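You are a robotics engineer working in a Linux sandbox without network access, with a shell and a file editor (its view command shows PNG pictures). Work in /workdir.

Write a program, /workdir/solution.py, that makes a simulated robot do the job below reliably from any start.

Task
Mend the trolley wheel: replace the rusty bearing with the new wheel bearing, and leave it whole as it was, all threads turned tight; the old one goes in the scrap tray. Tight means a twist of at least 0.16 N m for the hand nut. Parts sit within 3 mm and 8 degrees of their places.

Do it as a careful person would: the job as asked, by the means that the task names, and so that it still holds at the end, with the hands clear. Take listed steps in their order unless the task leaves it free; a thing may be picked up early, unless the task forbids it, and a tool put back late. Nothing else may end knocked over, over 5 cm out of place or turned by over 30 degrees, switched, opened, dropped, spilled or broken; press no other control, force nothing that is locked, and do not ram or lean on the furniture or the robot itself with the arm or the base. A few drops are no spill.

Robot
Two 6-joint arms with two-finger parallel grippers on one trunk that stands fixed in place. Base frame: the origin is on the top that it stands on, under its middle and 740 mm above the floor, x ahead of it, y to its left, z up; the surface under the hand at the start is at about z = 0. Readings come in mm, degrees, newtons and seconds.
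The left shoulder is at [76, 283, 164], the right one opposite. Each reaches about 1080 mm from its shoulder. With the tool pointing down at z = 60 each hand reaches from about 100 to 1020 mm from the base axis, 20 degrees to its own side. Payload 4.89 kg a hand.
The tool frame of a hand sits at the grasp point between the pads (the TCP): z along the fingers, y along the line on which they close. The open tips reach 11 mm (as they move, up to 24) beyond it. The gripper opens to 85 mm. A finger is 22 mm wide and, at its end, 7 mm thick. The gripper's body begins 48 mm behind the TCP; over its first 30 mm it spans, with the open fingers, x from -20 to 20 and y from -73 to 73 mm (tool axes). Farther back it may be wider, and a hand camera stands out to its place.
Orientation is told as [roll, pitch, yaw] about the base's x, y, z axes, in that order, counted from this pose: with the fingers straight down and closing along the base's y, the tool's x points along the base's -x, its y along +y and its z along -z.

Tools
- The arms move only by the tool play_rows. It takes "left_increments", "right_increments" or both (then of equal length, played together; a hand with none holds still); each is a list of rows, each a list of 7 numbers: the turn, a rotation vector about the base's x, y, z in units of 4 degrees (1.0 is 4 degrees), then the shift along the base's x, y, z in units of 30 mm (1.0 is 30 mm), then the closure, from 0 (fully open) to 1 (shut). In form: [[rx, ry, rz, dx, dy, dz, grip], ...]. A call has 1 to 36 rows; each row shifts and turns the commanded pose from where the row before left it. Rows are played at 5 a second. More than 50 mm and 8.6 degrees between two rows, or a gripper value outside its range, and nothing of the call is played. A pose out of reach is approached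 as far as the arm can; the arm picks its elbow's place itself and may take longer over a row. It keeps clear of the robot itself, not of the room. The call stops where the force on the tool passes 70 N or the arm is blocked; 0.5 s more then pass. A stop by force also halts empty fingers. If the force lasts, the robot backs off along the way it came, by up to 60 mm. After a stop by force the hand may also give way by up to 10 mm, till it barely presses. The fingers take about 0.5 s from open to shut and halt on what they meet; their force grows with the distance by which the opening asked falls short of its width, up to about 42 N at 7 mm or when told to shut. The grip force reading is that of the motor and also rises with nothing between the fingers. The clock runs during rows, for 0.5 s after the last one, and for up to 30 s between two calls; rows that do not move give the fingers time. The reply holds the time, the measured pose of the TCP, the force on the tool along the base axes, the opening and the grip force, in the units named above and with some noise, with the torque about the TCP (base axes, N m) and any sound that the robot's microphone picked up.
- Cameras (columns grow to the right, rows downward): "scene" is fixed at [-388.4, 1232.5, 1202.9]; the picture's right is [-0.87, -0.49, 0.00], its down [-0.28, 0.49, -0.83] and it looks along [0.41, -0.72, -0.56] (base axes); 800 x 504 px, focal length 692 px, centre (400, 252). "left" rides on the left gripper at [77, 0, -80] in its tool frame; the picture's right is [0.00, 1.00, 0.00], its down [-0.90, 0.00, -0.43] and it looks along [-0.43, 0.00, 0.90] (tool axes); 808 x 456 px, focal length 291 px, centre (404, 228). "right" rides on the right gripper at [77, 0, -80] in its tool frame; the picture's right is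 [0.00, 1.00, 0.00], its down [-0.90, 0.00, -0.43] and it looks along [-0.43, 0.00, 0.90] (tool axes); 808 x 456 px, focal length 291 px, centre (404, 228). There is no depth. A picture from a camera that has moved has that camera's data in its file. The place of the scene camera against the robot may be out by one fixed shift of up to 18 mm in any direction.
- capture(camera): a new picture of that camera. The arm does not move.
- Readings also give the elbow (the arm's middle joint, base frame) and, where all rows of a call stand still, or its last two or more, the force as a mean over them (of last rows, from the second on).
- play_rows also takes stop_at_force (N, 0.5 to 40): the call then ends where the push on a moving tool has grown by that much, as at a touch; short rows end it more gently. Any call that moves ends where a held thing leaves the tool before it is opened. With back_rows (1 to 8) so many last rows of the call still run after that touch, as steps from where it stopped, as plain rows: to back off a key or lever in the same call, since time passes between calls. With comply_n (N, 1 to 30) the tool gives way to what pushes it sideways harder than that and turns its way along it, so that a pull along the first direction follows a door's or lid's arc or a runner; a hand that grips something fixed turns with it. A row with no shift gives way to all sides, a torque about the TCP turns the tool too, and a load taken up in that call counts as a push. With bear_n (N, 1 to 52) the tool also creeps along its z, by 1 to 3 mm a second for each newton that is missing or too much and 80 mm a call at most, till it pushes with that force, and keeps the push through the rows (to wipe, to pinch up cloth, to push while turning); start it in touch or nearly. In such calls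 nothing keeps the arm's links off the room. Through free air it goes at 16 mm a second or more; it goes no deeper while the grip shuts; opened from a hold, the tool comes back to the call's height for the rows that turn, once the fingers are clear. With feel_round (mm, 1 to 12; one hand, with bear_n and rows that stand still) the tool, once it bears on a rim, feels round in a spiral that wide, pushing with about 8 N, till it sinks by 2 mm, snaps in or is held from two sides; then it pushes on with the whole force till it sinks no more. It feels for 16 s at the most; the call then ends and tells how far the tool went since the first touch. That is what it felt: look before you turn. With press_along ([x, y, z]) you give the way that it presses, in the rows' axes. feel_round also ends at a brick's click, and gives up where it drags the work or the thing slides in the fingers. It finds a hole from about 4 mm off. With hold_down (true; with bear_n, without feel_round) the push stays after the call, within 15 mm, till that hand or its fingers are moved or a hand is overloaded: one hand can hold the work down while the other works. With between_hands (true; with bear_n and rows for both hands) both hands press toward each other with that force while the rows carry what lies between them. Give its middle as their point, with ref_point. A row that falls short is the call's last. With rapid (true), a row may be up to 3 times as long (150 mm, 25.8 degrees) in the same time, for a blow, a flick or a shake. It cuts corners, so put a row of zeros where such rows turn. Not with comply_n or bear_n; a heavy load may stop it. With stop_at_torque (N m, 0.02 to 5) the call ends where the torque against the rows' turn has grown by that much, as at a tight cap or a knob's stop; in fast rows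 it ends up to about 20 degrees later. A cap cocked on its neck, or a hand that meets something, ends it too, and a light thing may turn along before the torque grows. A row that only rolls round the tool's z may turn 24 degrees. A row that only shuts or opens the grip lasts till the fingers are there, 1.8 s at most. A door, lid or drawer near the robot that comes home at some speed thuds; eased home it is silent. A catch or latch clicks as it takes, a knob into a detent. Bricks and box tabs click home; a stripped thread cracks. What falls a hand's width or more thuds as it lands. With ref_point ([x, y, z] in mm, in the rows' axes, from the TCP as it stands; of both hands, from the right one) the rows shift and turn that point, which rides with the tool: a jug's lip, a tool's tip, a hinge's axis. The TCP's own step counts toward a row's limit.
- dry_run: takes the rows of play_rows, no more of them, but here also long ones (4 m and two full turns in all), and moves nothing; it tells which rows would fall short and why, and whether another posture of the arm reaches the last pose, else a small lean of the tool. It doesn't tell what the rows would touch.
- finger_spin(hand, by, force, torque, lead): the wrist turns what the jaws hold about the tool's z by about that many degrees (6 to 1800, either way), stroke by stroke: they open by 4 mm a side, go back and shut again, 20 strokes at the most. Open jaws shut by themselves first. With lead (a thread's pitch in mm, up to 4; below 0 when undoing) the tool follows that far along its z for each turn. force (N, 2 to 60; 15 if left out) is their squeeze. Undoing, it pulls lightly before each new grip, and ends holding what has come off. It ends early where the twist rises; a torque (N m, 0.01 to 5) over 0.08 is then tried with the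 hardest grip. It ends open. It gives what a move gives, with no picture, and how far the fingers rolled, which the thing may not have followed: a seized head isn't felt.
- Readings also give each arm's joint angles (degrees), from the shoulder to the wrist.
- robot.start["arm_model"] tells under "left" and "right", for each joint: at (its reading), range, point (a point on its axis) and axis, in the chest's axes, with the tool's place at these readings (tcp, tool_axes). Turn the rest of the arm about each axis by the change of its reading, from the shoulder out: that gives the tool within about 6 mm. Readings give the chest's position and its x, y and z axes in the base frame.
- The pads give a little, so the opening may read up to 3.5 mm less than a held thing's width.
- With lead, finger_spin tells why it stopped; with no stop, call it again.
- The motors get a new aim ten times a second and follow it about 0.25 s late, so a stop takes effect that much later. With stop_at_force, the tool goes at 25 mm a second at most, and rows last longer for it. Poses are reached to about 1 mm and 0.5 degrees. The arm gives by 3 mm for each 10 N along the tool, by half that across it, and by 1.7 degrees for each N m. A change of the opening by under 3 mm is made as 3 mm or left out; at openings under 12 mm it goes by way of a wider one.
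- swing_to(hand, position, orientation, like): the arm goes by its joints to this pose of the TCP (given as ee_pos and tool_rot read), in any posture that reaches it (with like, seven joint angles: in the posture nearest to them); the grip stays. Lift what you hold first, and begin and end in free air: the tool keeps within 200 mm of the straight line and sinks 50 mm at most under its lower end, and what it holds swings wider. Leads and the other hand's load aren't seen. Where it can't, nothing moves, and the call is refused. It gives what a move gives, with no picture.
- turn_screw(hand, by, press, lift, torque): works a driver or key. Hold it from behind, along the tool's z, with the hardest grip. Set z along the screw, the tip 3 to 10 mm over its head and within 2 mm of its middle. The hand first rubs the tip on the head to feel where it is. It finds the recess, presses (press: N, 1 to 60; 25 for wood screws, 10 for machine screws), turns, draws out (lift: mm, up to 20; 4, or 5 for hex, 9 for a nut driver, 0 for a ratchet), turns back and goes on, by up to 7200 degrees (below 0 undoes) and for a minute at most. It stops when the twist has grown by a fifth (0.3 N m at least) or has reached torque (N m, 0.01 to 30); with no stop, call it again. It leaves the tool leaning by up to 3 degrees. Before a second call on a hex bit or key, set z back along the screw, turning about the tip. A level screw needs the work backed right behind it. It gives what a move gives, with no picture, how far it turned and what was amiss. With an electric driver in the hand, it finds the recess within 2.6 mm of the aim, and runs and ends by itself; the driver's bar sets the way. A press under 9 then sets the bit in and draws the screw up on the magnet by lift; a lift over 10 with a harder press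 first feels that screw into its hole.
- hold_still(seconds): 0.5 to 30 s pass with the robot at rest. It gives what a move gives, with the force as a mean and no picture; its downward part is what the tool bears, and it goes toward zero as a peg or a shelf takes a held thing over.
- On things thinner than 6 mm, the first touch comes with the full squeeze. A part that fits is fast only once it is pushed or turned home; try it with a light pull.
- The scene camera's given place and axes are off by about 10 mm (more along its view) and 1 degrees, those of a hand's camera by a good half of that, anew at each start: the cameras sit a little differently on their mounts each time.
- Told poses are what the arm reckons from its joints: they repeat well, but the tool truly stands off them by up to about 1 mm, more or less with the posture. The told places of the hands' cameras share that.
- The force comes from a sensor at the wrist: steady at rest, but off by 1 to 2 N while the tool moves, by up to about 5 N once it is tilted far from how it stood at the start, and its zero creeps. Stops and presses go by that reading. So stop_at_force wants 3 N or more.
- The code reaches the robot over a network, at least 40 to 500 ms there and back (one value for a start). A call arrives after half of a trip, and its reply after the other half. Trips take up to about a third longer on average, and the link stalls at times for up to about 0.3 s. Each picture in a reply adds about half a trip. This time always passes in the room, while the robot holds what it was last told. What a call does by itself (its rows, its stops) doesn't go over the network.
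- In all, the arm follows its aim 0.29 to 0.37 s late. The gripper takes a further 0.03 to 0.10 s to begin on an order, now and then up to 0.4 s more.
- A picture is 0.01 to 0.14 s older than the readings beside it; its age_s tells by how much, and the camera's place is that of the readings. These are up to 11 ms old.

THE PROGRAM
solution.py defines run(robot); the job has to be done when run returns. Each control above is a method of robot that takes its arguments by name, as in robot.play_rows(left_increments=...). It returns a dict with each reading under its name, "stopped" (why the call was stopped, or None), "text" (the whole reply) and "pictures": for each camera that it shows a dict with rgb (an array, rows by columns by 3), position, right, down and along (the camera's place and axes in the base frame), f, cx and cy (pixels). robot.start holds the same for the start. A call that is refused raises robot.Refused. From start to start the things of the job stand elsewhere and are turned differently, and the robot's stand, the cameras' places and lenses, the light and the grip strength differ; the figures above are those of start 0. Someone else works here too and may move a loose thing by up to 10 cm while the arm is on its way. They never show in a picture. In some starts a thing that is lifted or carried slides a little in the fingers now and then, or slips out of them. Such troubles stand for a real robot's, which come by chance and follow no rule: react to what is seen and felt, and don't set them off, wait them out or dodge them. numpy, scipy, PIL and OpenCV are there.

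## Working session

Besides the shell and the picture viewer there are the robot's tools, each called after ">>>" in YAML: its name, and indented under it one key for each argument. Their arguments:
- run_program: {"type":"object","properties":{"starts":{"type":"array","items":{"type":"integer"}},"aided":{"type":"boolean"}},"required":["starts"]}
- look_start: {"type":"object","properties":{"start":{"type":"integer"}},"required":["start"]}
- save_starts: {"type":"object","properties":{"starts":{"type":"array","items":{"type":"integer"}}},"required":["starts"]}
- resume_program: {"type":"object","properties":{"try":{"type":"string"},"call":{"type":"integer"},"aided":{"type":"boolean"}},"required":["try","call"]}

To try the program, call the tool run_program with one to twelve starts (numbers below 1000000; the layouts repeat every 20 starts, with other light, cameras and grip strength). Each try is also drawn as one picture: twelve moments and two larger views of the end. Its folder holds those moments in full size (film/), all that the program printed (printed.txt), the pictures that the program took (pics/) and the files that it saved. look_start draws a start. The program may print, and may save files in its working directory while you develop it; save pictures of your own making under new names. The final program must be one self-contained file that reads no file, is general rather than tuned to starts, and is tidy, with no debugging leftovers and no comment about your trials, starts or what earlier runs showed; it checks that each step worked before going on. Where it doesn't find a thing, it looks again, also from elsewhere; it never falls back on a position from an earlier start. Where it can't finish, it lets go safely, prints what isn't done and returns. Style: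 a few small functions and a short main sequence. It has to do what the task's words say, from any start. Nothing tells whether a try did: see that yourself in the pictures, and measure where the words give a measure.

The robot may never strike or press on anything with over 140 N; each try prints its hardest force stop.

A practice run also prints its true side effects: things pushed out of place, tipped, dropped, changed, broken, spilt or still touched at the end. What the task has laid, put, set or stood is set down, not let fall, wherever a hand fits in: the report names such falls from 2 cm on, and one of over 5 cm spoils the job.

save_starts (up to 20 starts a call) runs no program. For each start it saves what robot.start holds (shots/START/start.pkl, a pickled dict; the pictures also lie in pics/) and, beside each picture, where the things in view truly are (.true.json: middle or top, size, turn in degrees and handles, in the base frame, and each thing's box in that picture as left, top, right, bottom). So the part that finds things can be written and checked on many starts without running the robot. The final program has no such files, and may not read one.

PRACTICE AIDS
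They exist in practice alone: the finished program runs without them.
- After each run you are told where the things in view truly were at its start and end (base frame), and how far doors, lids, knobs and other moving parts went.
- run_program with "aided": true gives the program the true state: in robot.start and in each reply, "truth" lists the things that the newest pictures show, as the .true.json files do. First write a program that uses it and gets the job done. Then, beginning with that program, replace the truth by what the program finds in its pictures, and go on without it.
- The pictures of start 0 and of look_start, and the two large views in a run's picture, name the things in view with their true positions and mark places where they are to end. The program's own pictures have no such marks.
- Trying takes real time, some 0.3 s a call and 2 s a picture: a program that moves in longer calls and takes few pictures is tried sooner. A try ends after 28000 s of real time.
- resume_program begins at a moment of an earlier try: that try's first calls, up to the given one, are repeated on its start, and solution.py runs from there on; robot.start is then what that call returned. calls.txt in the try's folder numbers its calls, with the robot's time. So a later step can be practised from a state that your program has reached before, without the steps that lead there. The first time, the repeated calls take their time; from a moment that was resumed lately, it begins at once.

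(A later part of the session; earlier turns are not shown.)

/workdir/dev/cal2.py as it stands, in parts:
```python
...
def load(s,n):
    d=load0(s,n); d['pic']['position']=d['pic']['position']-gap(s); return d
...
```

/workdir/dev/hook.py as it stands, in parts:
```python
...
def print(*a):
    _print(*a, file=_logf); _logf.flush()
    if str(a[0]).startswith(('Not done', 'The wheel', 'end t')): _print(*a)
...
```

```bash
cd /workdir/runs; ls; ls 018_start1 | head -30; for s in 1 2 7 8 11; do echo "######## $s"; grep -n -E '!!|>>|==' 018_start$s/log.txt | cut -c1-220 | tail -45; done
```

```text
002_start0
003_start0
004_start0
005_start0
006_start0
007_start0
008_start0
009_start0
010_start0
010_start1
010_start2
010_start3
011_start10
011_start11
011_start4
011_start5
011_start6
011_start7
011_start8
011_start9
012_start12
012_start13
012_start14
012_start15
012_start16
012_start17
012_start18
012_start19
013_start0
014_start0
015_start0
016_start0
017_start0
017_start10
018_start1
018_start11
018_start12
018_start13
018_start2
018_start3
018_start4
018_start5
018_start6
018_start7
018_start8
018_start9
calls.txt
film
film.png
log.txt
pics
printed.txt
solution.py
v0005.pkl
v0007.pkl
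v0009.pkl
v0011.pkl
v0014.pkl
v0017.pkl
v0020.pkl
v0023.pkl
v0026.pkl
v0029.pkl
v0040.pkl
v0042.pkl
v0044.pkl
v0048.pkl
v0102.pkl
v0104.pkl
v0106.pkl
v0110.pkl
v0122.pkl
v0124.pkl
v0126.pkl
v0130.pkl
v0142.pkl
######## 1
4:== take_off(hub cap) t 33.7 call 29
7:      >> 37 heard: pop
9:== park() t 52.4 call 37
15:== take_off(hand nut) t 64.1 call 48
47:== park() t 162.3 call 99
53:== take_off(axle collar) t 178.9 call 110
57:== park() t 193.1 call 119
63:== take_off(thread guard) t 205.3 call 130
67:== park() t 220.5 call 139
73:== take_off(upper bearing) t 233.1 call 150
77:== park() t 249.3 call 159
83:== take_off(wheel) t 262.0 call 170
87:== park() t 279.7 call 179
90:== take_off(spacer) t 292.5 call 187
94:== park() t 311.0 call 196
101:== take_off(rusty bearing) t 323.1 call 208
105:== scrap() t 341.7 call 217
108:== fetch(new bearing) t 354.8 call 227
112:== put_on(new bearing) t 365.7 call 236
114:== fetch(spacer) t 380.8 call 245
122:== put_on(spacer) t 395.4 call 259
124:== fetch(wheel) t 410.5 call 268
128:== put_on(wheel) t 425.2 call 278
130:== fetch(upper bearing) t 441.9 call 287
133:  !! fetch(upper bearing) the fingers did not get the upper bearing [447.5 327.7  35.6  -0.4  -0.3] 28.4
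134:== recover(upper bearing) t 454.3 call 296
135:== search(upper bearing) t 462.9 call 304
137:== fetch(upper bearing) t 478.5 call 314
142:== park() t 495.0 call 325
147:  !! fetch(upper bearing) the upper bearing is out of reach [473.1 294.7  97.4 -33.1 -29.7] 52.0
148:== recover(upper bearing) t 506.3 call 335
149:== search(upper bearing) t 514.4 call 343
151:== fetch(upper bearing) t 530.0 call 353
160:== park() t 545.7 call 368
165:  !! fetch(upper bearing) the upper bearing is out of reach [473.3 294.6  97.6 -33.2 -30.3] 52.0
166:== recover(upper bearing) t 556.1 call 378
167:== search(upper bearing) t 564.2 call 386
169:== fetch(upper bearing) t 579.8 call 396
178:== park() t 595.6 call 411
183:  !! fetch(upper bearing) the upper bearing is out of reach [473.1 294.9  97.5 -33.  -29.9] 52.0
184:== recover(upper bearing) t 605.7 call 421
185:== search(upper bearing) t 613.8 call 429
######## 2
212:      >> 176 head pan, tilt: [-24.4, 69.1]
213:      >> 177 head pan, tilt: [-24.4, 69.1]
215:      >> 178 head pan, tilt: [-24.4, 69.1]
217:      >> 179 head pan, tilt: [-24.4, 69.1]
219:== park() t 268.4 call 179
220:      >> 181 head pan, tilt: [-24.4, 69.1]
222:      >> 183 head pan, tilt: [-24.4, 69.1]
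224:      >> 185 head pan, tilt: [-24.4, 69.1]
226:      >> 187 head pan, tilt: [-24.4, 69.1]
228:      >> 188 head pan, tilt: [-24.4, 69.1]
229:      >> 189 head pan, tilt: [-24.4, 69.1]
231:== take_off(spacer) t 281.1 call 190
232:      >> 191 head pan, tilt: [-24.4, 69.1]
233:      >> 193 head pan, tilt: [-24.4, 69.1]
234:      >> 194 head pan, tilt: [-24.4, 69.1]
235:      >> 195 head pan, tilt: [-24.4, 69.1]
236:      >> 196 head pan, tilt: [-24.4, 69.1]
237:      >> 197 head pan, tilt: [-24.4, 69.1]
239:      >> 198 head pan, tilt: [-24.4, 69.1]
241:      >> 199 head pan, tilt: [-24.4, 69.1]
243:== park() t 298.7 call 199
246:      >> 203 head pan, tilt: [-24.4, 69.1]
248:      >> 205 head pan, tilt: [-24.4, 69.1]
250:      >> 207 head pan, tilt: [-24.4, 69.1]
252:      >> 209 head pan, tilt: [-24.4, 69.1]
254:      >> 210 head pan, tilt: [-24.4, 69.1]
255:      >> 211 head pan, tilt: [-24.4, 69.1]
257:== take_off(rusty bearing) t 309.7 call 212
258:      >> 213 head pan, tilt: [-24.4, 69.1]
259:      >> 215 head pan, tilt: [-24.4, 69.1]
260:      >> 216 head pan, tilt: [-24.4, 69.1]
261:      >> 217 head pan, tilt: [-24.4, 69.1]
262:      >> 218 head pan, tilt: [-24.4, 69.1]
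263:      >> 219 head pan, tilt: [-24.4, 69.1]
265:      >> 220 head pan, tilt: [-24.4, 69.1]
267:      >> 221 head pan, tilt: [-24.4, 69.1]
269:== scrap() t 326.7 call 221
276:      >> 229 head pan, tilt: [-24.4, 69.1]
278:      >> 231 head pan, tilt: [-24.4, 69.1]
280:      >> 233 right hand out of reach, approached as far as the arm can: row 1 (row 1: joint 6 at its end (1 is at the shoulder); short by 29.0 mm and 1.0 degrees)
281:      >> 233 head pan, tilt: [-24.4, 69.1]
282:  !! move([ 171.1 -268.3  149.8  -33.   180. ]) the hand was stopped on its way [ 171.1 -265.8  207.6  -33.   179.5] 28.7
283:  !! scrap() the hand was stopped on its way [ 171.1 -265.8  207.6  -33.   179.5] 28.7
284:== recover(rusty bearing) t 333.5 call 233
285:  !! recover(rusty bearing) stuck with it [ 171.1 -265.8  207.6  -33.   179.5] 28.7
######## 7
4:== take_off(hub cap) t 41.0 call 29
7:      >> 37 heard: pop
9:== park() t 61.1 call 37
15:== take_off(hand nut) t 75.4 call 48
47:== park() t 185.5 call 99
53:== take_off(axle collar) t 203.5 call 110
57:== park() t 220.9 call 119
63:== take_off(thread guard) t 235.2 call 130
67:== park() t 252.4 call 139
73:== take_off(upper bearing) t 269.5 call 150
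77:== park() t 290.2 call 159
83:== take_off(wheel) t 306.0 call 170
87:== park() t 327.6 call 179
93:== take_off(spacer) t 344.9 call 190
97:== park() t 366.1 call 199
105:== take_off(rusty bearing) t 381.1 call 212
109:== scrap() t 401.6 call 221
117:== fetch(new bearing) t 419.5 call 235
125:== put_on(new bearing) t 446.4 call 251
131:== fetch(spacer) t 466.6 call 263
138:== put_on(spacer) t 483.7 call 276
144:== fetch(wheel) t 502.3 call 288
149:== put_on(wheel) t 520.1 call 299
155:      >> 309 the right tool went since the first touch: [0.4, -1.4, -0.1]
157:      >> 311 the right tool went since the first touch: [-3.3, 3.3, 0.8]
158:      >> 311 stopped in row 5 (right hand): it sank and bears again, or is held from two sides; the commanded pose is now the measured one
160:      >> 313 the right tool went since the first touch: [2.6, 3.1, -0.1]
162:      >> 315 the right tool went since the first touch: [1.1, -1.1, -0.3]
163:  !! put_on(wheel) the wheel does not go down the axle [255.1  85.8 117.    0.   -3.1] 43.6
164:== recover(wheel) t 604.4 call 315
165:  !! recover(wheel) stuck with it [255.1  85.8 117.    0.   -3.1] 43.6
######## 8
4:== take_off(hub cap) t 37.1 call 29
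7:      >> 37 heard: pop
9:== park() t 56.8 call 37
15:== take_off(hand nut) t 69.7 call 48
47:== park() t 173.9 call 99
53:== take_off(axle collar) t 191.3 call 110
57:== park() t 206.7 call 119
63:== take_off(thread guard) t 219.6 call 130
67:== park() t 235.6 call 139
73:== take_off(upper bearing) t 248.9 call 150
77:== park() t 266.0 call 159
83:== take_off(wheel) t 279.0 call 170
87:== park() t 297.7 call 179
93:== take_off(spacer) t 311.7 call 190
97:== park() t 330.8 call 199
103:== take_off(rusty bearing) t 343.8 call 210
107:== scrap() t 363.0 call 219
115:== fetch(new bearing) t 379.1 call 233
120:== put_on(new bearing) t 392.4 call 243
126:== fetch(spacer) t 409.9 call 255
131:== put_on(spacer) t 424.4 call 266
132:      >> 268 stopped in row 4 (right hand): the held thing left the tool; the commanded pose is now the measured one
133:  !! move([307.8 -78.6 210.5 -33.   89.6]) the hand was stopped on its way [308.  -78.4 136.8 -32.8  89.9] 12.0
134:  !! put_on(spacer) the hand was stopped on its way [308.  -78.4 136.8 -32.8  89.9] 12.0
135:== recover(spacer) t 426.4 call 268
136:== search(spacer) t 435.8 call 276
138:== fetch(spacer) t 452.7 call 286
141:== search(spacer) t 465.9 call 295
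146:  !! fetch(spacer) the fingers did not get the spacer [269.3 -92.6  38.9 -33.   90.3] 11.5
147:== recover(spacer) t 502.4 call 317
148:== search(spacer) t 512.5 call 325
150:== fetch(spacer) t 529.5 call 335
152:== search(spacer) t 539.6 call 340
156:== search(spacer) t 570.8 call 359
160:  !! fetch(spacer) the spacer is not where it was seen [270.3 -90.9 103.8 -33.3  89.8] 36.0
161:== recover(spacer) t 601.9 call 378
162:== search(spacer) t 611.8 call 386
164:== fetch(spacer) t 629.0 call 396
167:== search(spacer) t 642.5 call 405
171:== search(spacer) t 673.8 call 424
174:== search(spacer) t 702.1 call 439
176:  !! fetch(spacer) the spacer is not where it was seen [379.8 120.3 419.6   0.2   0.1] 85.2
177:== recover(spacer) t 719.9 call 449
178:== search(spacer) t 729.8 call 457
######## 11
53:== take_off(axle collar) t 193.6 call 110
57:== park() t 209.1 call 119
63:== take_off(thread guard) t 222.3 call 130
67:== park() t 238.7 call 139
73:== take_off(upper bearing) t 252.1 call 150
77:== park() t 269.3 call 159
83:== take_off(wheel) t 282.4 call 170
87:== park() t 301.4 call 179
93:== take_off(spacer) t 315.9 call 190
97:== park() t 335.5 call 199
103:== take_off(rusty bearing) t 348.8 call 210
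107:== scrap() t 368.1 call 219
115:== fetch(new bearing) t 385.1 call 233
120:== put_on(new bearing) t 399.5 call 243
126:== fetch(spacer) t 418.4 call 255
131:== put_on(spacer) t 432.9 call 266
132:      >> 268 stopped in row 5 (right hand): the held thing left the tool; the commanded pose is now the measured one
133:  !! move([ 401.5 -130.4  210.5  -33.1  119.9]) the hand was stopped on its way [ 401.2 -131.2  163.2  -32.9  119.8] 12.1
134:  !! put_on(spacer) the hand was stopped on its way [ 401.2 -131.2  163.2  -32.9  119.8] 12.1
135:== recover(spacer) t 435.2 call 268
136:== search(spacer) t 445.7 call 276
138:== fetch(spacer) t 462.6 call 286
141:== search(spacer) t 476.3 call 295
144:== search(spacer) t 504.2 call 310
147:== search(spacer) t 532.0 call 325
150:  !! fetch(spacer) the spacer is not where it was seen [ 310.9 -167.9  103.6  -33.   -60.1] 36.1
151:== recover(spacer) t 559.8 call 340
152:== search(spacer) t 569.5 call 348
154:== fetch(spacer) t 586.6 call 358
156:== search(spacer) t 596.6 call 363
159:== search(spacer) t 623.8 call 378
162:== search(spacer) t 651.5 call 393
165:== search(spacer) t 679.1 call 408
168:== search(spacer) t 706.7 call 423
170:  !! fetch(spacer) the spacer is not where it was seen [379.9 120.2 419.7   0.    0.3] 85.1
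171:== recover(spacer) t 724.3 call 433
172:== search(spacer) t 735.0 call 441
174:== fetch(spacer) t 752.2 call 451
177:== search(spacer) t 765.8 call 460
180:== search(spacer) t 793.9 call 475
183:== search(spacer) t 821.0 call 490
186:== search(spacer) t 848.5 call 505
188:  !! fetch(spacer) the spacer is not where it was seen [380.3 119.6 420.3   0.3  -0.2] 85.1
189:== recover(spacer) t 866.3 call 515
190:== search(spacer) t 877.2 call 523
```

```bash
cd /workdir/runs; for s in 1 2 3 4 5 6 7 8 9 11 12 13; do echo "######## $s"; grep -E 'held [0-9]' 018_start$s/log.txt | awk '{$1="";print}' | sed -E 's/ at .*//' | python3 -c "
import sys,re
last=None;out=[]
for l in sys.stdin:
    m=re.match(r'\s*(\d+) (.*) in tool \[(.*)\] tilt (\S+) w (\S+)',l)
    n,name,p,t,w=m.groups(); p=[float(x) for x in p.split()]
    if last and last[0]==name and int(n)-last[3]<15 and (max(abs(a-b) for a,b in zip(p,last[1]))>1.2 or abs(float(t)-last[2])>1.5): print('  ',n,name,last[1],last[2],'->',p,t,w)
    last=(name,p,float(t),int(n))
"; grep -E 'left the tool|heard|thud' 018_start$s/log.txt | cut -c1-120; done; sed -n '140,166p' 018_start7/log.txt | cut -c1-200;  sed -n '120,135p' 018_start8/log.txt | cut -c1-200; sed -n '120,135p' 018_start11/log.txt | cut -c1-200
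```

```text
######## 1
      >> 37 heard: pop
######## 2
      >> 37 heard: pop
######## 3
      >> 36 heard: pop
      >> 475 heard: snap
######## 4
      >> 37 heard: pop
      >> 478 heard: snap
######## 5
   224 rusty bearing [8.5, 0.2, 26.9] 0.0 -> [7.3, 0.4, 26.4] 0 28.9
   248 wheel bearing [7.5, 0.1, 26.7] 1.0 -> [9.0, 0.1, 26.8] 0 28.3
      >> 37 heard: pop
      >> 451 heard: snap
######## 6
      >> 37 heard: pop
      >> 43 heard: thud
      >> 43 stopped in row 7 (right hand): the held thing left the tool; the commanded pose is now the measured one
      >> 135 heard: thud
      >> 135 stopped in row 14 (right hand): the held thing left the tool; the commanded pose is now the measured one
      >> 495 heard: snap
######## 7
   304 spoked wheel [-0.0, 0.1, 41.8] 0.0 -> [0.5, -0.1, 45.2] 0 44.0
      >> 37 heard: pop
######## 8
      >> 37 heard: pop
      >> 268 stopped in row 4 (right hand): the held thing left the tool; the commanded pose is now the measured one
######## 9
   274 wheel bearing [7.6, 0.4, 27.0] 0.0 -> [7.7, -0.3, 25.7] 0 28.0
      >> 37 heard: pop
      >> 482 heard: snap
######## 11
      >> 37 heard: pop
      >> 268 stopped in row 5 (right hand): the held thing left the tool; the commanded pose is now the measured one
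######## 12
      >> 37 heard: pop
      >> 453 heard: snap
######## 13
      >> 37 heard: pop
      >> 459 heard: snap
      held 281 spacer tube in tool [ 3.1  0.4 24.7] tilt 0 w 22.0 at [254.3  72.1 210.4 -33.   90.1]
      held 283 spacer tube in tool [ 3.4  0.2 24.6] tilt 1 w 22.0 at [253.3  71.6 202.6 -32.6  89.8]
      held 284 spacer tube in tool [ 3.4  0.2 24.6] tilt 1 w 22.0 at [253.3  71.6 202.6 -32.6  89.8]
   feel_to([253.3  71.6  86.5 -33.   90. ],6) -> True [253.8  71.7  94.1 -33.   90.1] w 22.0 F [-0.5, -3.5, 0.4]
== fetch(wheel) t 502.3 call 288
   spot_part(wheel) -> True (array([ 493.2, -339.8]), 'spoked wheel', 'err', array([0.2, 0.2]), 0)
   feel_to([ 493.2 -339.8   68.6    0.     0. ],4) -> False [ 493.  -339.9   68.6    0.     0.2] w 58.1 F [0.6, 0.6, 1.0]
   close_on(wheel) -> None [ 492.8 -339.9   68.7    0.     0.2] w 44.0 F [0.0, 0.2, 1.5]
      held 299 spoked wheel in tool [ 0.2 -0.4 41.7] tilt 0 w 44.0 at [ 493.2 -340.6   83.7    0.     0.2]
== put_on(wheel) t 520.1 call 299
      held 302 spoked wheel in tool [-0.   0.1 41.8] tilt 0 w 44.0 at [ 493.  -340.1  310.8    0.     0.2]
      held 304 spoked wheel in tool [ 0.5 -0.1 45.2] tilt 0 w 44.0 at [253.5  81.2 310.2   0.    0.2]
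      held 306 spoked wheel in tool [ 0.   0.5 45.3] tilt 0 w 44.0 at [254.   81.6 233.3   0.   -0.3]
      held 307 spoked wheel in tool [ 0.   0.5 45.3] tilt 0 w 44.0 at [254.   81.6 233.3   0.   -0.3]
   feel_to([254.   81.6 105.6   0.    0. ],6) -> True [253.9  81.8 117.4  -0.1  -0.3] w 44.0 F [0.2, 0.3, -1.7]
      >> 309 the right tool went since the first touch: [0.4, -1.4, -0.1]
   feel_to([254.2  80.5 105.6   0.    0. ],6) -> True [254.1  80.8 116.9   0.   -0.2] w 43.6 F [1.5, 1.8, -1.1]
      >> 311 the right tool went since the first touch: [-3.3, 3.3, 0.8]
      >> 311 stopped in row 5 (right hand): it sank and bears again, or is held from two sides; the commanded pose is now the measured one
   feel_to([250.9  84.  105.6   0.    0. ],6) -> True [251.4  83.8 117.5  -0.5  -0.3] w 43.6 F [2.4, -0.3, -2.6]
      >> 313 the right tool went since the first touch: [2.6, 3.1, -0.1]
   feel_to([254.2  86.9 105.6   0.    0. ],6) -> True [254.   87.2 117.3   0.1  -1.4] w 43.6 F [0.6, -0.2, -1.0]
      >> 315 the right tool went since the first touch: [1.1, -1.1, -0.3]
  !! put_on(wheel) the wheel does not go down the axle [255.1  85.8 117.    0.   -3.1] 43.6
== recover(wheel) t 604.4 call 315
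  !! recover(wheel) stuck with it [255.1  85.8 117.    0.   -3.1] 43.6
Not done: stuck with it
== put_on(new bearing) t 392.4 call 243
      held 246 wheel bearing in tool [ 8.   0.4 26.7] tilt 1 w 28.8 at [430.3 -55.9 207.7 -33.   60. ]
      held 248 wheel bearing in tool [ 7.9  0.4 25.5] tilt 0 w 28.8 at [354.5  73.8 207.7 -32.8  90.1]
      held 250 wheel bearing in tool [ 7.9 -0.1 25.9] tilt 0 w 28.8 at [353.8  74.4 200.  -33.2  89.7]
      held 251 wheel bearing in tool [ 7.9 -0.1 25.9] tilt 0 w 28.8 at [353.8  74.4 200.  -33.2  89.7]
   feel_to([353.8  74.4  64.8 -33.   90. ],6) -> True [354.4  74.9  72.7 -33.2  90.2] w 28.8 F [0.1, 0.2, 1.3]
== fetch(spacer) t 409.9 call 255
   spot_part(spacer) -> True (array([308.2, -68.7]), 'spacer tube', 'err', array([ 0.2, -1.7]), 0)
   feel_to([308.2 -78.5  38.5 -33.   90. ],4) -> False [308.2 -78.5  38.3 -33.1  89.6] w 36.0 F [0.7, 0.8, 1.1]
   close_on(spacer) -> None [308.1 -78.5  38.2 -33.1  89.6] w 22.0 F [0.5, 0.7, 1.1]
      held 266 spacer tube in tool [ 2.1 -0.2 24.6] tilt 0 w 22.0 at [307.8 -78.6  52.8 -33.   89.6]
== put_on(spacer) t 424.4 call 266
      >> 268 stopped in row 4 (right hand): the held thing left the tool; the commanded pose is now the measured one
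  !! move([307.8 -78.6 210.5 -33.   89.6]) the hand was stopped on its way [308.  -78.4 136.8 -32.8  89.9] 12.0
  !! put_on(spacer) the hand was stopped on its way [308.  -78.4 136.8 -32.8  89.9] 12.0
== recover(spacer) t 426.4 call 268
== put_on(new bearing) t 399.5 call 243
      held 246 wheel bearing in tool [ 8.2  0.1 26.5] tilt 0 w 28.8 at [ 176.7 -127.5  206.7  -32.8  120.2]
      held 248 wheel bearing in tool [ 8.3  0.7 27.2] tilt 0 w 28.8 at [353.8  25.2 207.3 -32.9  90.1]
      held 250 wheel bearing in tool [ 8.   0.7 27.2] tilt 0 w 28.8 at [354.7  25.  200.2 -32.8  89.6]
      held 251 wheel bearing in tool [ 8.   0.7 27.2] tilt 0 w 28.8 at [354.7  25.  200.2 -32.8  89.6]
   feel_to([354.7  25.   64.8 -33.   90. ],6) -> True [354.7  24.7  73.2 -33.2  90. ] w 28.8 F [-1.0, -1.0, -0.7]
== fetch(spacer) t 418.4 call 255
   spot_part(spacer) -> True (array([ 396.2, -121.5]), 'spacer tube', 'err', array([ 1.2, -1.5]), 0)
   feel_to([ 401.1 -130.1   38.5  -33.   120. ],4) -> False [ 401.1 -130.7   38.1  -33.1  119.8] w 36.1 F [0.0, -0.6, 0.0]
   close_on(spacer) -> None [ 401.2 -130.8   38.3  -33.1  119.9] w 22.0 F [0.0, -0.7, 0.6]
      held 266 spacer tube in tool [ 1.9  0.4 25.4] tilt 0 w 22.0 at [ 401.5 -130.4   53.3  -33.1  119.9]
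== put_on(spacer) t 432.9 call 266
      >> 268 stopped in row 5 (right hand): the held thing left the tool; the commanded pose is now the measured one
  !! move([ 401.5 -130.4  210.5  -33.1  119.9]) the hand was stopped on its way [ 401.2 -131.2  163.2  -32.9  119.8] 12.1
  !! put_on(spacer) the hand was stopped on its way [ 401.2 -131.2  163.2  -32.9  119.8] 12.1
== recover(spacer) t 435.2 call 268
```

```bash
cd /workdir/runs; sed -n '1,3p;128,166p' 018_start1/log.txt | cut -c1-200; grep -v 'head pan' 018_start2/log.txt | tail -16 | cut -c1-200; cat 018_start8/printed.txt | tail -40
```

```text
   spot_tray() -> True [260.4 -99.2  37.6]
   spot_part(new bearing) -> True (array([390.7, -46.7]), 'wheel bearing', 'err', array([-0.3,  2.3]), 0)
   get_bearings() -> None (array([353.5,  81.6]), array([-0.5, -0.4,  0. ]), 'mount', array([ 5.2,  3.7, -7.8, -0.7, -0.2,  0.2]), 'bracket', array([353.5,  81.6,   0. ]), 'tray', array([260.4, -99.2,
== put_on(wheel) t 425.2 call 278
   feel_to([353.3  81.9 105.6   0.    0. ],6) -> True [353.8  81.9 113.9   0.    0.2] w 43.9 F [-0.8, -0.1, -1.2]
== fetch(upper bearing) t 441.9 call 287
   spot_part(upper bearing) -> True [447.6 328.1]
   feel_to([447.6 328.1  35.9   0.    0. ],4) -> False [447.6 327.7  35.6   0.1  -0.3] w 52.4 F [-0.7, 0.1, 0.7]
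  !! fetch(upper bearing) the fingers did not get the upper bearing [447.5 327.7  35.6  -0.4  -0.3] 28.4
== recover(upper bearing) t 454.3 call 296
== search(upper bearing) t 462.9 call 304
   spot_part(upper bearing) -> True (array([472., 388.]), 'wheel bearing', 'err', array([-1., -1.]), 180)
== fetch(upper bearing) t 478.5 call 314
   spot_part(upper bearing) -> True (array([473.2, 388.1]), 'wheel bearing', 'err', array([ 0.2, -0.9]), 180)
   feel_to([464.4 379.3  32.2 -33.   45. ],4) -> False [464.4 379.2  32.2 -32.8  45. ] w 52.4 F [0.6, -0.3, 1.4]
   close_on(upper bearing) -> None [464.5 379.1  32.4 -32.9  44.5] w 36.7 F [0.5, -0.6, 2.4]
      held 325 wheel bearing in tool [ 1.4  0.3 26.6] tilt 179 w 36.7 at [464.7 379.5  47.1 -33.   44.8]
== park() t 495.0 call 325
      held 328 wheel bearing in tool [ 1.1  0.2 26.1] tilt 180 w 36.7 at [464.8 379.5  52.5 -32.8  44.5]
      held 330 wheel bearing in tool [ 1.6  0.3 26.6] tilt 180 w 36.7 at [472.5 294.4  52.2 -33.1 -29.7]
   feel_to([473.2 294.2  20.2 -33.  -30. ],3) -> True [472.6 294.3  32.3 -33.  -30. ] w 36.7 F [-2.0, -0.8, -0.2]
   spot_part(upper bearing) -> True (array([483.4, 288.3]), 'wheel bearing', 'err', array([-0.6, -0.7]), 180)
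  !! fetch(upper bearing) the upper bearing is out of reach [473.1 294.7  97.4 -33.1 -29.7] 52.0
== recover(upper bearing) t 506.3 call 335
== search(upper bearing) t 514.4 call 343
   spot_part(upper bearing) -> True (array([484., 288.]), 'wheel bearing', 'err', array([ 0., -1.]), 180)
== fetch(upper bearing) t 530.0 call 353
      dry: right hand would fall short: row 10, 11 (row 10: joint 3 at its end (1 is at the shoulder); short by 38.0 mm and 8.0 degrees; another posture of the a
      dry: right hand would fall short: row 20, 21 (row 20: joint 3 at its end (1 is at the shoulder); short by 45.0 mm and 0.0 degrees; another posture of the a
      dry: right hand would fall short: row 9, 10, 11, 12, 13 (row 9: joint 3 at its end (1 is at the shoulder); short by 21.0 mm and 6.0 degrees; another postur
      dry: right hand would fall short: row 19, 20, 21, 22, 23 (row 19: joint 3 at its end (1 is at the shoulder); short by 8.0 mm and 0.0 degrees; another postu
   spot_part(upper bearing) -> True (array([483.2, 288. ]), 'wheel bearing', 'err', array([-0.8, -1. ]), 180)
   feel_to([470.7 288.   32.2 -33.    0. ],4) -> False [470.3 288.   32.4 -32.7   0.4] w 52.0 F [-0.2, -1.2, -0.1]
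   close_on(upper bearing) -> None [470.2 288.   32.5 -33.2   0.5] w 36.7 F [-0.3, -0.8, 1.6]
      held 368 wheel bearing in tool [ 0.9  0.8 26.3] tilt 179 w 36.7 at [470.5 288.1  47.6 -32.8   0.1]
== park() t 545.7 call 368
      held 371 wheel bearing in tool [ 1.4  0.7 26.8] tilt 179 w 36.7 at [470.6 288.2  52.3 -32.8   0.1]
      held 373 wheel bearing in tool [ 1.2  0.8 27. ] tilt 179 w 36.7 at [472.7 293.2  52.3 -33.1 -29.8]
   feel_to([473.2 294.2  20.2 -33.  -30. ],3) -> True [473.3 294.7  32.3 -33.2 -29.8] w 36.7 F [-1.1, -1.0, -0.3]
   spot_part(upper bearing) -> True (array([484., 288.]), 'wheel bearing', 'err', array([-1.,  0.]), 180)
  !! fetch(upper bearing) the upper bearing is out of reach [473.3 294.6  97.6 -33.2 -30.3] 52.0
== recover(upper bearing) t 556.1 call 378
      dry: right hand would fall short: row 10, 11, 12, 13, 14, 15, 16, 17, 18, 19, 20 (row 10: joint 6 at its end (1 is at the shoulder); short by 40.0 mm and 1
      dry: right hand would fall short: row 15, 16, 17, 18, 19, 20, 21, 22, 23, 24, 25, 26, 27, 28, 29, 30 (row 15: joint 6 at its end (1 is at the shoulder); sh
      dry: right hand would fall short: row 10, 11, 12, 13, 14, 15, 16, 17, 18, 19, 20 (row 10: joint 6 at its end (1 is at the shoulder); short by 56.0 mm and 2
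      dry: right hand would fall short: row 15, 16, 17, 18, 19, 20, 21, 22, 23, 24, 25, 26, 27, 28, 29, 30 (row 15: joint 6 at its end (1 is at the shoulder); sh
      dry: right hand would fall short: row 10, 11, 12, 13, 14, 15, 16, 17, 18, 19, 20 (row 10: the arm would meet the robot's body; short by 16.0 mm and 4.0 deg
      dry: right hand would fall short: row 23, 24, 25, 26, 27, 28, 29, 30 (row 23: the arm would meet the robot's body; short by 21.0 mm and 0.0 degrees; anothe
      held 230 rusty bearing in tool [ 7.9 -0.1 26.1] tilt 0 w 28.7 at [203.8  25.5 208.2 -32.8  89.8]
      held 232 rusty bearing in tool [ 7.7  0.  26.7] tilt 0 w 28.7 at [ 171.1 -265.8  207.6  -33.   179.5]
      >> 233 right hand out of reach, approached as far as the arm can: row 1 (row 1: joint 6 at its end (1 is at the shoulder); short by 29.0 mm and 1.0 degrees)
  !! move([ 171.1 -268.3  149.8  -33.   180. ]) the hand was stopped on its way [ 171.1 -265.8  207.6  -33.   179.5] 28.7
  !! scrap() the hand was stopped on its way [ 171.1 -265.8  207.6  -33.   179.5] 28.7
== recover(rusty bearing) t 333.5 call 233
  !! recover(rusty bearing) stuck with it [ 171.1 -265.8  207.6  -33.   179.5] 28.7
Not done: stuck with it
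gap sd [0.74, 0.51, 0.3]
end t 333.5 calls 233
Not done: too many
end t 746.8 calls 467
```

```bash
cd /workdir/runs; for s in 1 3 4 5 6 7 8 9 11 12 13; do echo -n "$s: "; grep -B1 'put_on(spacer) t' 018_start$s/log.txt | head -1 | cut -c1-120; done; sed -n '4,30p' 018_start6/log.txt | cut -c1-180; grep -n -A22 'take_off(thread guard)' 018_start6/log.txt | cut -c1-180 | head -40; cat 018_start6/printed.txt; cat 018_start6/calls.txt | sed -n '25,45p' | cut -c1-200
```

```text
1:    close_on(spacer) -> None [158.7 -38.2  38.4 -32.9 105.1] w 22.0 F [1.8, 1.1, 3.5]
3:       held 289 spacer tube in tool [ 2.   0.2 25.8] tilt 1 w 21.3 at [352.4  66.5  53.7 -33.2  90.1]
4:       held 289 spacer tube in tool [ 3.9  0.6 24.8] tilt 0 w 22.0 at [314.3  -1.   54.  -32.8  60. ]
5:       held 266 spacer tube in tool [ 3.5  0.8 25.6] tilt 1 w 22.0 at [145.2 -77.   53.4 -32.7 119.8]
6:       held 315 spacer tube in tool [ 4.9 -0.8 24.4] tilt 0 w 22.0 at [130.9 -98.1  53.1 -33.  134.8]
7:       held 276 spacer tube in tool [ 3.6  0.4 24.5] tilt 0 w 22.0 at [336.4 205.5  53.4 -33.4  89.9]
8:       held 266 spacer tube in tool [ 2.1 -0.2 24.6] tilt 0 w 22.0 at [307.8 -78.6  52.8 -33.   89.6]
9:       held 292 spacer tube in tool [ 2.6 -0.1 24.9] tilt 1 w 22.0 at [390.9 301.   53.3 -33.1 105.2]
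11:       held 266 spacer tube in tool [ 1.9  0.4 25.4] tilt 0 w 22.0 at [ 401.5 -130.4   53.3  -33.1  119.9]
12:       held 267 spacer tube in tool [ 3.  -0.4 25.3] tilt 0 w 22.1 at [ 299.4 -163.4   52.8  -33.4   89.9]
13:       held 272 spacer tube in tool [ 4.3 -0.  24.2] tilt 0 w 21.9 at [473.8 330.5  53.7 -32.8 -14.5]
== take_off(hub cap) t 31.6 call 29
   feel_to([253.1 -17.8 172.4   0.    0. ],4) -> False [253.2 -17.5 172.3  -0.2  -0.2] w 41.6 F [0.0, -0.3, 0.3]
   close_on(hub cap) -> None [253.2 -17.9 172.1   0.   -0.3] w 28.1 F [-0.5, -1.8, 0.4]
      >> 37 heard: pop
   feel_to([253.1 -17.8 193.9   0.   -0.3],20) -> False [253.2 -17.6 193.8  -0.3  -0.2] w 28.1 F [-0.5, -0.3, -0.6]
== park() t 48.5 call 37
      held 40 hub cap in tool [-0.7 -0.5 16. ] tilt 0 w 28.1 at [253.2 -17.5 199.   -0.3  -0.2]
      held 42 hub cap in tool [-1.   0.4 15.8] tilt 0 w 28.1 at [136.1  91.6 198.8   0.2  -0.3]
      >> 43 heard: thud
      >> 43 stopped in row 7 (right hand): the held thing left the tool; the commanded pose is now the measured one
  !! move([136.   92.   46.9   0.    0. ]) the hand was stopped on its way [136.7  92.4  47.8   0.2   0.2] 17.6
  !! park() the hand was stopped on its way [136.7  92.4  47.8   0.2   0.2] 17.6
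== recover(hub cap) t 54.1 call 43
== search(hub cap) t 61.2 call 51
   spot_part(hub cap) -> True (array([136.,  92.]), 'hub cap', 'err', array([-2.,  2.]), 0)
== take_off(hand nut) t 75.2 call 61
   feel_to([253.1 -17.8 153.2   0.    0. ],4) -> False [252.5 -17.7 153.8   0.2  -0.4] w 54.0 F [-0.6, 0.3, 0.4]
   close_on(hand nut) -> None [252.5 -17.6 154.1   0.1  -0.4] w 40.0 F [-1.0, 0.8, 1.3]
   roll(-118.8) -> False z 153.5 q 166 T 0.01 w 51.1 Fz 0.3
   close_on(hand nut) -> None [ 253.3  -17.8  153.7    0.2 -119. ] w 40.0 F [2.5, 0.1, 0.1]
   roll(332,1.613888888888889) -> False z 155.2 q -166 T 0.04 w 38.3 Fz -0.9
   feel_to([253.4 -17.8 162.2   0.  213.2],4) -> True [253.4 -17.8 155.2   0.  213.4] w 38.3 F [0.8, 0.1, -0.4]
   roll(-332.0) -> False z 155.3 q 166 T 0.00 w 51.1 Fz 0.4
   close_on(hand nut) -> None [ 253.4  -18.   155.2    0.  -119.2] w 38.9 F [1.8, -0.6, 0.6]
   roll(332,1.613888888888889) -> False z 156.6 q -166 T 0.00 w 38.9 Fz -0.1
   feel_to([253.2 -17.8 163.6  -0.3 213. ],4) -> True [253.2 -17.8 156.6  -0.3 213. ] w 38.9 F [0.1, -0.2, -0.3]
   roll(-332.1) -> False z 156.2 q 166 T 0.02 w 51.1 Fz 0.1
70:== take_off(thread guard) t 224.9 call 153
71-   feel_to([253.1 -17.8 128.4   0.    0. ],4) -> False [252.6 -17.9 128.2   0.2   0.2] w 70.0 F [-0.1, -0.1, 0.6]
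72-   close_on(thread guard) -> None [252.6 -17.9 128.5   0.2   0.2] w 56.0 F [-0.5, -0.1, 1.5]
73-   feel_to([253.1 -17.8 188.4   0.2   0.2],14) -> False [253.2 -17.5 187.9   0.2   0.2] w 56.0 F [0.0, -0.7, 0.1]
74-== park() t 239.0 call 161
75-      held 164 thread guard in tool [-1.6 -0.3 16.5] tilt 0 w 56.0 at [253.4 -17.6 283.5   0.    0.2]
76-      held 166 thread guard in tool [-0.5 -0.9 16.3] tilt 0 w 56.0 at [ 508.6 -364.2  283.3    0.2    0.2]
77-      held 168 thread guard in tool [-0.7 -0.8 16. ] tilt 0 w 56.0 at [ 507.3 -364.1   41.     0.    -0.3]
78-   feel_to([ 508.  -364.     9.4    0.     0. ],3) -> True [ 508.  -364.1   21.3    0.    -0.3] w 56.0 F [-0.8, -0.1, 1.1]
79-   spot_part(thread guard) -> True (array([ 508.5, -364. ]), 'thread guard', 'err', array([-0.5,  1. ]), 0)
80-== take_off(upper bearing) t 252.8 call 172
81-   feel_to([253.1 -17.8 123.9   0.    0. ],4) -> False [253.2 -18.2 124.6   0.2   0.1] w 52.0 F [-0.1, 0.0, 0.3]
82-   close_on(upper bearing) -> None [253.2 -18.3 124.7   0.2   0.1] w 38.0 F [-0.3, -0.2, 0.6]
83-   feel_to([253.1 -17.8 202.9   0.2   0.1],14) -> False [253.5 -17.5 202.1   0.4   0.1] w 38.0 F [-0.3, -0.2, -1.4]
84-== park() t 270.2 call 181
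85-      held 184 wheel bearing in tool [-0.7 -0.5 27.1] tilt 179 w 38.0 at [253.5 -17.5 208.1   0.4   0.1]
86-      held 186 wheel bearing in tool [-0.9  0.3 27. ] tilt 179 w 38.0 at [ 287.9 -176.   208.    -0.4  -14.9]
87-      held 188 wheel bearing in tool [-1.3  0.1 26.9] tilt 180 w 38.0 at [ 287.8 -175.8   55.9    0.2  -15.4]
88-   feel_to([ 288.  -176.    23.9    0.   -15. ],3) -> True [ 287.2 -176.3   36.5   -0.1  -14.9] w 38.0 F [-0.4, -0.4, -0.2]
89-   spot_part(upper bearing) -> True [ 287.  -176.2]
90-== take_off(wheel) t 281.0 call 192
91-   feel_to([253.1 -17.8 113.6   0.    0. ],4) -> False [252.9 -17.9 113.7  -0.3   0. ] w 58.0 F [-0.3, 0.2, 0.4]
92-   close_on(wheel) -> None [252.8 -18.  114.   -0.4   0. ] w 43.9 F [-0.6, -0.6, 0.4]
The wheel is mended.
end t 765.0 calls 498
25 29.8 s play_rows
26 29.9 s capture
27 30.0 s dry_run
28 31.6 s play_rows
29 31.7 s capture
30 35.9 s play_rows
31 36.1 s dry_run
32 41.5 s play_rows
33 43.1 s play_rows
34 44.4 s play_rows
35 45.9 s play_rows
36 47.0 s play_rows
37 48.5 s play_rows
38 48.6 s dry_run
39 49.9 s play_rows
40 50.0 s capture
41 52.2 s play_rows
42 52.3 s capture
43 54.1 s play_rows
44 54.2 s capture
45 55.3 s play_rows
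```

```bash
cd /workdir/runs; python3 - <<'E'
import pickle,glob,numpy as np
np.set_printoptions(precision=1,suppress=True)
for s,lo,hi,nm in ((8,260,340,'spacer tube'),(11,260,320,'spacer tube'),(6,38,70,'hub cap'),(6,130,190,'thread guard')):
    for f in sorted(glob.glob(f'018_start{s}/v*.pkl')):
        d=pickle.load(open(f,'rb'))
        if lo<=d['n']<=hi:
            for o in d['truth']:
                if o['name']==nm: print(s,d['n'],d['pose'],{k:v for k,v in o.items() if k not in('name','box','size')})
E
```

```text
8 261 [308.1 -78.8 104.  -33.1  90.1] {'centre': [308.0, -67.0, 16.0], 'yaw': -90.0, 'tilt': 0, 'foot_top_z': [0.0, 32.0]}
8 266 [307.8 -78.6  52.8 -33.   89.6] {'centre': [308.0, -67.0, 31.0], 'yaw': -90.0, 'tilt': 0, 'foot_top_z': [15.0, 46.0]}
8 269 [308.  -78.4 136.8 -32.8  89.9] {'centre': [273.0, -67.0, 11.0], 'yaw': -91.0, 'tilt': 90, 'foot_top_z': [0.0, 22.0]}
8 272 [308.  -78.5 206.5 -32.7  89.9] {'centre': [273.0, -67.0, 11.0], 'yaw': -91.0, 'tilt': 90, 'foot_top_z': [0.0, 22.0]}
8 276 [353.4  81.5 230.3   0.   -0.1] {'centre': [273.0, -67.0, 11.0], 'yaw': -91.0, 'tilt': 90, 'foot_top_z': [0.0, 22.0]}
8 280 [ 381.  -279.8  419.7    0.    -0.1] {'centre': [273.0, -67.0, 11.0], 'yaw': -91.0, 'tilt': 90, 'foot_top_z': [0.0, 22.0]}
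8 282 [ 350.1 -280.6  421.1   25.1   -0.2] {'centre': [273.0, -67.0, 11.0], 'yaw': -91.0, 'tilt': 90, 'foot_top_z': [0.0, 22.0]}
8 284 [299.9   0.9 419.4  25.2   0.1] {'centre': [273.0, -67.0, 11.0], 'yaw': -91.0, 'tilt': 90, 'foot_top_z': [0.0, 22.0]}
8 286 [379.5 119.9 420.1  -0.1   0.3] {'centre': [273.0, -67.0, 11.0], 'yaw': -91.0, 'tilt': 90, 'foot_top_z': [0.0, 22.0]}
8 291 [275.7 -77.8 102.9 -33.2  89.8] {'centre': [273.0, -67.0, 11.0], 'yaw': -91.0, 'tilt': 90, 'foot_top_z': [0.0, 22.0]}
8 295 [270.2 -88.8 103.6 -32.9  90.1] {'centre': [273.0, -67.0, 11.0], 'yaw': -91.0, 'tilt': 90, 'foot_top_z': [0.0, 22.0]}
8 299 [ 380.4 -280.1  420.3    0.2    0.1] {'centre': [273.0, -67.0, 11.0], 'yaw': -91.0, 'tilt': 90, 'foot_top_z': [0.0, 22.0]}
8 301 [ 349.6 -279.7  420.1   24.8    0. ] {'centre': [273.0, -67.0, 11.0], 'yaw': -91.0, 'tilt': 90, 'foot_top_z': [0.0, 22.0]}
8 303 [299.8   0.3 419.9  25.    0.3] {'centre': [273.0, -67.0, 11.0], 'yaw': -91.0, 'tilt': 90, 'foot_top_z': [0.0, 22.0]}
8 305 [380.1 119.5 420.    0.1  -0.3] {'centre': [273.0, -67.0, 11.0], 'yaw': -91.0, 'tilt': 90, 'foot_top_z': [0.0, 22.0]}
8 310 [272.1 -74.2 103.2 -33.   90.1] {'centre': [273.0, -67.0, 11.0], 'yaw': -91.0, 'tilt': 90, 'foot_top_z': [0.0, 22.0]}
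8 314 [270.  -90.3 102.9 -33.   89.8] {'centre': [273.0, -67.0, 11.0], 'yaw': -91.0, 'tilt': 90, 'foot_top_z': [0.0, 22.0]}
8 318 [269.3 -92.6  38.9 -33.   90.3] {'centre': [273.0, -67.0, 11.0], 'yaw': -91.0, 'tilt': 90, 'foot_top_z': [0.0, 22.0]}
8 321 [270.  -92.5 108.2 -33.2  89.9] {'centre': [273.0, -67.0, 11.0], 'yaw': -91.0, 'tilt': 90, 'foot_top_z': [0.0, 22.0]}
8 325 [354.7  81.8 229.1   0.   -0.1] {'centre': [273.0, -67.0, 11.0], 'yaw': -91.0, 'tilt': 90, 'foot_top_z': [0.0, 22.0]}
8 329 [ 380.4 -279.3  420.1    0.    -0.1] {'centre': [273.0, -67.0, 11.0], 'yaw': -91.0, 'tilt': 90, 'foot_top_z': [0.0, 22.0]}
8 331 [ 349.7 -280.7  420.5   25.1    0. ] {'centre': [273.0, -67.0, 11.0], 'yaw': -91.0, 'tilt': 90, 'foot_top_z': [0.0, 22.0]}
8 333 [299.9   0.7 419.3  25.1   0.5] {'centre': [273.0, -67.0, 11.0], 'yaw': -91.0, 'tilt': 90, 'foot_top_z': [0.0, 22.0]}
8 335 [380.4 120.1 420.   -0.2  -0.2] {'centre': [273.0, -67.0, 11.0], 'yaw': -91.0, 'tilt': 90, 'foot_top_z': [0.0, 22.0]}
8 340 [274.1 -77.4 103.3 -33.   89.8] {'centre': [273.0, -67.0, 11.0], 'yaw': -91.0, 'tilt': 90, 'foot_top_z': [0.0, 22.0]}
11 261 [ 401.3 -130.7  103.1  -33.1  119.9] {'centre': [395.0, -120.0, 16.0], 'yaw': -54.0, 'tilt': 0, 'foot_top_z': [0.0, 32.0]}
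11 266 [ 401.5 -130.4   53.3  -33.1  119.9] {'centre': [395.0, -120.0, 31.0], 'yaw': -54.0, 'tilt': 0, 'foot_top_z': [15.0, 47.0]}
11 269 [ 401.2 -131.2  163.2  -32.9  119.8] {'centre': [310.0, -177.0, 11.0], 'yaw': -57.0, 'tilt': 90, 'foot_top_z': [-4.0, 26.0]}
11 272 [ 401.  -131.2  233.1  -32.9  119.8] {'centre': [310.0, -177.0, 11.0], 'yaw': -57.0, 'tilt': 90, 'foot_top_z': [-4.0, 26.0]}
11 276 [354.3  31.3 230.8  -0.1   0.2] {'centre': [310.0, -177.0, 11.0], 'yaw': -57.0, 'tilt': 90, 'foot_top_z': [-4.0, 26.0]}
11 280 [ 380.7 -279.7  420.4   -0.1    0.1] {'centre': [310.0, -177.0, 11.0], 'yaw': -57.0, 'tilt': 90, 'foot_top_z': [-4.0, 26.0]}
11 282 [ 349.7 -280.4  420.5   24.8   -0.2] {'centre': [310.0, -177.0, 11.0], 'yaw': -57.0, 'tilt': 90, 'foot_top_z': [-4.0, 26.0]}
11 284 [299.7   0.  419.6  25.2  -0.2] {'centre': [310.0, -177.0, 11.0], 'yaw': -57.0, 'tilt': 90, 'foot_top_z': [-4.0, 26.0]}
11 286 [380.4 120.2 420.3  -0.1   0. ] {'centre': [310.0, -177.0, 11.0], 'yaw': -57.0, 'tilt': 90, 'foot_top_z': [-4.0, 26.0]}
11 291 [ 306.8 -171.8  103.5  -33.   -60.3] {'centre': [310.0, -177.0, 11.0], 'yaw': -57.0, 'tilt': 90, 'foot_top_z': [-4.0, 26.0]}
11 295 [ 297.8 -157.2  103.   -33.   -75. ] {'centre': [310.0, -177.0, 11.0], 'yaw': -57.0, 'tilt': 90, 'foot_top_z': [-4.0, 26.0]}
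11 299 [ 380.1 -280.8  420.     0.2    0.2] {'centre': [310.0, -177.0, 11.0], 'yaw': -57.0, 'tilt': 90, 'foot_top_z': [-4.0, 26.0]}
11 301 [ 350.3 -280.2  420.2   24.8    0.3] {'centre': [310.0, -177.0, 11.0], 'yaw': -57.0, 'tilt': 90, 'foot_top_z': [-4.0, 26.0]}
11 303 [300.2   0.5 419.8  25.2  -0.2] {'centre': [310.0, -177.0, 11.0], 'yaw': -57.0, 'tilt': 90, 'foot_top_z': [-4.0, 26.0]}
11 305 [380.5 120.  420.   -0.3  -0.2] {'centre': [310.0, -177.0, 11.0], 'yaw': -57.0, 'tilt': 90, 'foot_top_z': [-4.0, 26.0]}
11 310 [ 310.9 -168.2  102.9  -32.9  -60.3] {'centre': [310.0, -177.0, 11.0], 'yaw': -57.0, 'tilt': 90, 'foot_top_z': [-4.0, 26.0]}
11 314 [ 380.6 -280.2  420.1   -0.1   -0.1] {'centre': [310.0, -177.0, 11.0], 'yaw': -57.0, 'tilt': 90, 'foot_top_z': [-4.0, 26.0]}
11 316 [ 349.7 -280.3  420.4   25.2    0. ] {'centre': [310.0, -177.0, 11.0], 'yaw': -57.0, 'tilt': 90, 'foot_top_z': [-4.0, 26.0]}
11 318 [299.9   0.2 419.4  25.1   0. ] {'centre': [310.0, -177.0, 11.0], 'yaw': -57.0, 'tilt': 90, 'foot_top_z': [-4.0, 26.0]}
11 320 [379.2 120.1 420.3  -0.2  -0.1] {'centre': [310.0, -177.0, 11.0], 'yaw': -57.0, 'tilt': 90, 'foot_top_z': [-4.0, 26.0]}
6 40 [253.2 -17.5 199.   -0.3  -0.2] {'centre': [254.0, -18.0, 183.0], 'yaw': -90.0, 'tilt': 0, 'foot_top_z': [173.0, 193.0]}
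6 42 [136.1  91.6 198.8   0.2  -0.3] {'centre': [137.0, 92.0, 183.0], 'yaw': -90.0, 'tilt': 0, 'foot_top_z': [172.0, 193.0]}
6 44 [136.7  92.4  47.8   0.2   0.2] {'centre': [138.0, 90.0, 10.0], 'yaw': -82.0, 'tilt': 0, 'foot_top_z': [0.0, 20.0]}
6 47 [136.6  92.1 118.1   0.2   0.2] {'centre': [138.0, 90.0, 10.0], 'yaw': -82.0, 'tilt': 0, 'foot_top_z': [0.0, 20.0]}
6 51 [253.4 -17.4 229.4   0.2   0.2] {'centre': [138.0, 90.0, 10.0], 'yaw': -82.0, 'tilt': 0, 'foot_top_z': [0.0, 20.0]}
6 55 [ 380.  -279.8  419.4    0.    -0.2] {'centre': [138.0, 90.0, 10.0], 'yaw': -82.0, 'tilt': 0, 'foot_top_z': [0.0, 20.0]}
6 57 [ 350.  -279.9  421.2   24.7   -0.2] {'centre': [138.0, 90.0, 10.0], 'yaw': -82.0, 'tilt': 0, 'foot_top_z': [0.0, 20.0]}
6 59 [299.8   0.  420.1  25.    0.1] {'centre': [138.0, 90.0, 10.0], 'yaw': -82.0, 'tilt': 0, 'foot_top_z': [0.0, 20.0]}
6 61 [380.1 120.4 419.8   0.1   0.1] {'centre': [138.0, 90.0, 10.0], 'yaw': -82.0, 'tilt': 0, 'foot_top_z': [0.0, 20.0]}
6 134 [253.6 -18.4 305.9   0.    0.3] {'centre': [254.0, -18.0, 32.0], 'yaw': -90.0, 'tilt': 180, 'foot_top_z': [26.0, 37.0]}
6 134 [253.6 -18.4 305.9   0.    0.3] {'centre': [254.0, -18.0, 112.0], 'yaw': -90.0, 'tilt': 0, 'foot_top_z': [107.0, 118.0]}
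6 136 [ 492.  -268.5  306.1    0.1   74.9] {'centre': [254.0, -18.0, 32.0], 'yaw': -90.0, 'tilt': 180, 'foot_top_z': [26.0, 37.0]}
6 136 [ 492.  -268.5  306.1    0.1   74.9] {'centre': [254.0, -18.0, 112.0], 'yaw': -90.0, 'tilt': 0, 'foot_top_z': [107.0, 118.0]}
6 139 [ 491.8 -268.3  375.8    0.1   74.9] {'centre': [254.0, -18.0, 32.0], 'yaw': -90.0, 'tilt': 180, 'foot_top_z': [26.0, 37.0]}
6 139 [ 491.8 -268.3  375.8    0.1   74.9] {'centre': [254.0, -18.0, 112.0], 'yaw': -90.0, 'tilt': 0, 'foot_top_z': [107.0, 118.0]}
6 143 [253.7 -17.3 230.3   0.3   0.1] {'centre': [254.0, -18.0, 32.0], 'yaw': -90.0, 'tilt': 180, 'foot_top_z': [26.0, 37.0]}
6 143 [253.7 -17.3 230.3   0.3   0.1] {'centre': [254.0, -18.0, 112.0], 'yaw': -90.0, 'tilt': 0, 'foot_top_z': [107.0, 118.0]}
6 147 [ 380.  -279.5  419.5    0.    -0.3] {'centre': [254.0, -18.0, 32.0], 'yaw': -90.0, 'tilt': 180, 'foot_top_z': [26.0, 37.0]}
6 147 [ 380.  -279.5  419.5    0.    -0.3] {'centre': [254.0, -18.0, 112.0], 'yaw': -90.0, 'tilt': 0, 'foot_top_z': [107.0, 118.0]}
6 149 [ 350.3 -280.1  420.3   24.9    0. ] {'centre': [254.0, -18.0, 32.0], 'yaw': -90.0, 'tilt': 180, 'foot_top_z': [26.0, 37.0]}
6 149 [ 350.3 -280.1  420.3   24.9    0. ] {'centre': [254.0, -18.0, 112.0], 'yaw': -90.0, 'tilt': 0, 'foot_top_z': [107.0, 118.0]}
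6 151 [300.8   0.3 420.1  25.1   0.2] {'centre': [254.0, -18.0, 32.0], 'yaw': -90.0, 'tilt': 180, 'foot_top_z': [26.0, 37.0]}
6 151 [300.8   0.3 420.1  25.1   0.2] {'centre': [254.0, -18.0, 112.0], 'yaw': -90.0, 'tilt': 0, 'foot_top_z': [107.0, 118.0]}
6 153 [379.1 119.8 419.9   0.1  -0.3] {'centre': [254.0, -18.0, 32.0], 'yaw': -90.0, 'tilt': 180, 'foot_top_z': [26.0, 37.0]}
6 153 [379.1 119.8 419.9   0.1  -0.3] {'centre': [254.0, -18.0, 112.0], 'yaw': -90.0, 'tilt': 0, 'foot_top_z': [107.0, 118.0]}
6 164 [253.4 -17.6 283.5   0.    0.2] {'centre': [254.0, -18.0, 32.0], 'yaw': -90.0, 'tilt': 180, 'foot_top_z': [26.0, 37.0]}
6 164 [253.4 -17.6 283.5   0.    0.2] {'centre': [255.0, -18.0, 267.0], 'yaw': -90.0, 'tilt': 0, 'foot_top_z': [262.0, 273.0]}
6 166 [ 508.6 -364.2  283.3    0.2    0.2] {'centre': [254.0, -18.0, 32.0], 'yaw': -90.0, 'tilt': 180, 'foot_top_z': [26.0, 37.0]}
6 166 [ 508.6 -364.2  283.3    0.2    0.2] {'centre': [509.0, -365.0, 267.0], 'yaw': -90.0, 'tilt': 0, 'foot_top_z': [262.0, 273.0]}
6 168 [ 507.3 -364.1   41.     0.    -0.3] {'centre': [254.0, -18.0, 32.0], 'yaw': -90.0, 'tilt': 180, 'foot_top_z': [26.0, 37.0]}
6 168 [ 507.3 -364.1   41.     0.    -0.3] {'centre': [508.0, -365.0, 25.0], 'yaw': -90.0, 'tilt': 0, 'foot_top_z': [19.0, 31.0]}
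6 172 [ 507.5 -364.1   86.7    0.     0.2] {'centre': [254.0, -18.0, 32.0], 'yaw': -90.0, 'tilt': 180, 'foot_top_z': [26.0, 37.0]}
6 172 [ 507.5 -364.1   86.7    0.     0.2] {'centre': [509.0, -365.0, 6.0], 'yaw': -90.0, 'tilt': 0, 'foot_top_z': [0.0, 11.0]}
6 184 [253.5 -17.5 208.1   0.4   0.1] {'centre': [254.0, -18.0, 32.0], 'yaw': -90.0, 'tilt': 180, 'foot_top_z': [26.0, 37.0]}
6 184 [253.5 -17.5 208.1   0.4   0.1] {'centre': [509.0, -365.0, 6.0], 'yaw': -90.0, 'tilt': 0, 'foot_top_z': [0.0, 11.0]}
6 186 [ 287.9 -176.   208.    -0.4  -14.9] {'centre': [254.0, -18.0, 32.0], 'yaw': -90.0, 'tilt': 180, 'foot_top_z': [26.0, 37.0]}
6 186 [ 287.9 -176.   208.    -0.4  -14.9] {'centre': [509.0, -365.0, 6.0], 'yaw': -90.0, 'tilt': 0, 'foot_top_z': [0.0, 11.0]}
6 188 [ 287.8 -175.8   55.9    0.2  -15.4] {'centre': [254.0, -18.0, 32.0], 'yaw': -90.0, 'tilt': 180, 'foot_top_z': [26.0, 37.0]}
6 188 [ 287.8 -175.8   55.9    0.2  -15.4] {'centre': [509.0, -365.0, 6.0], 'yaw': -90.0, 'tilt': 0, 'foot_top_z': [0.0, 11.0]}
```

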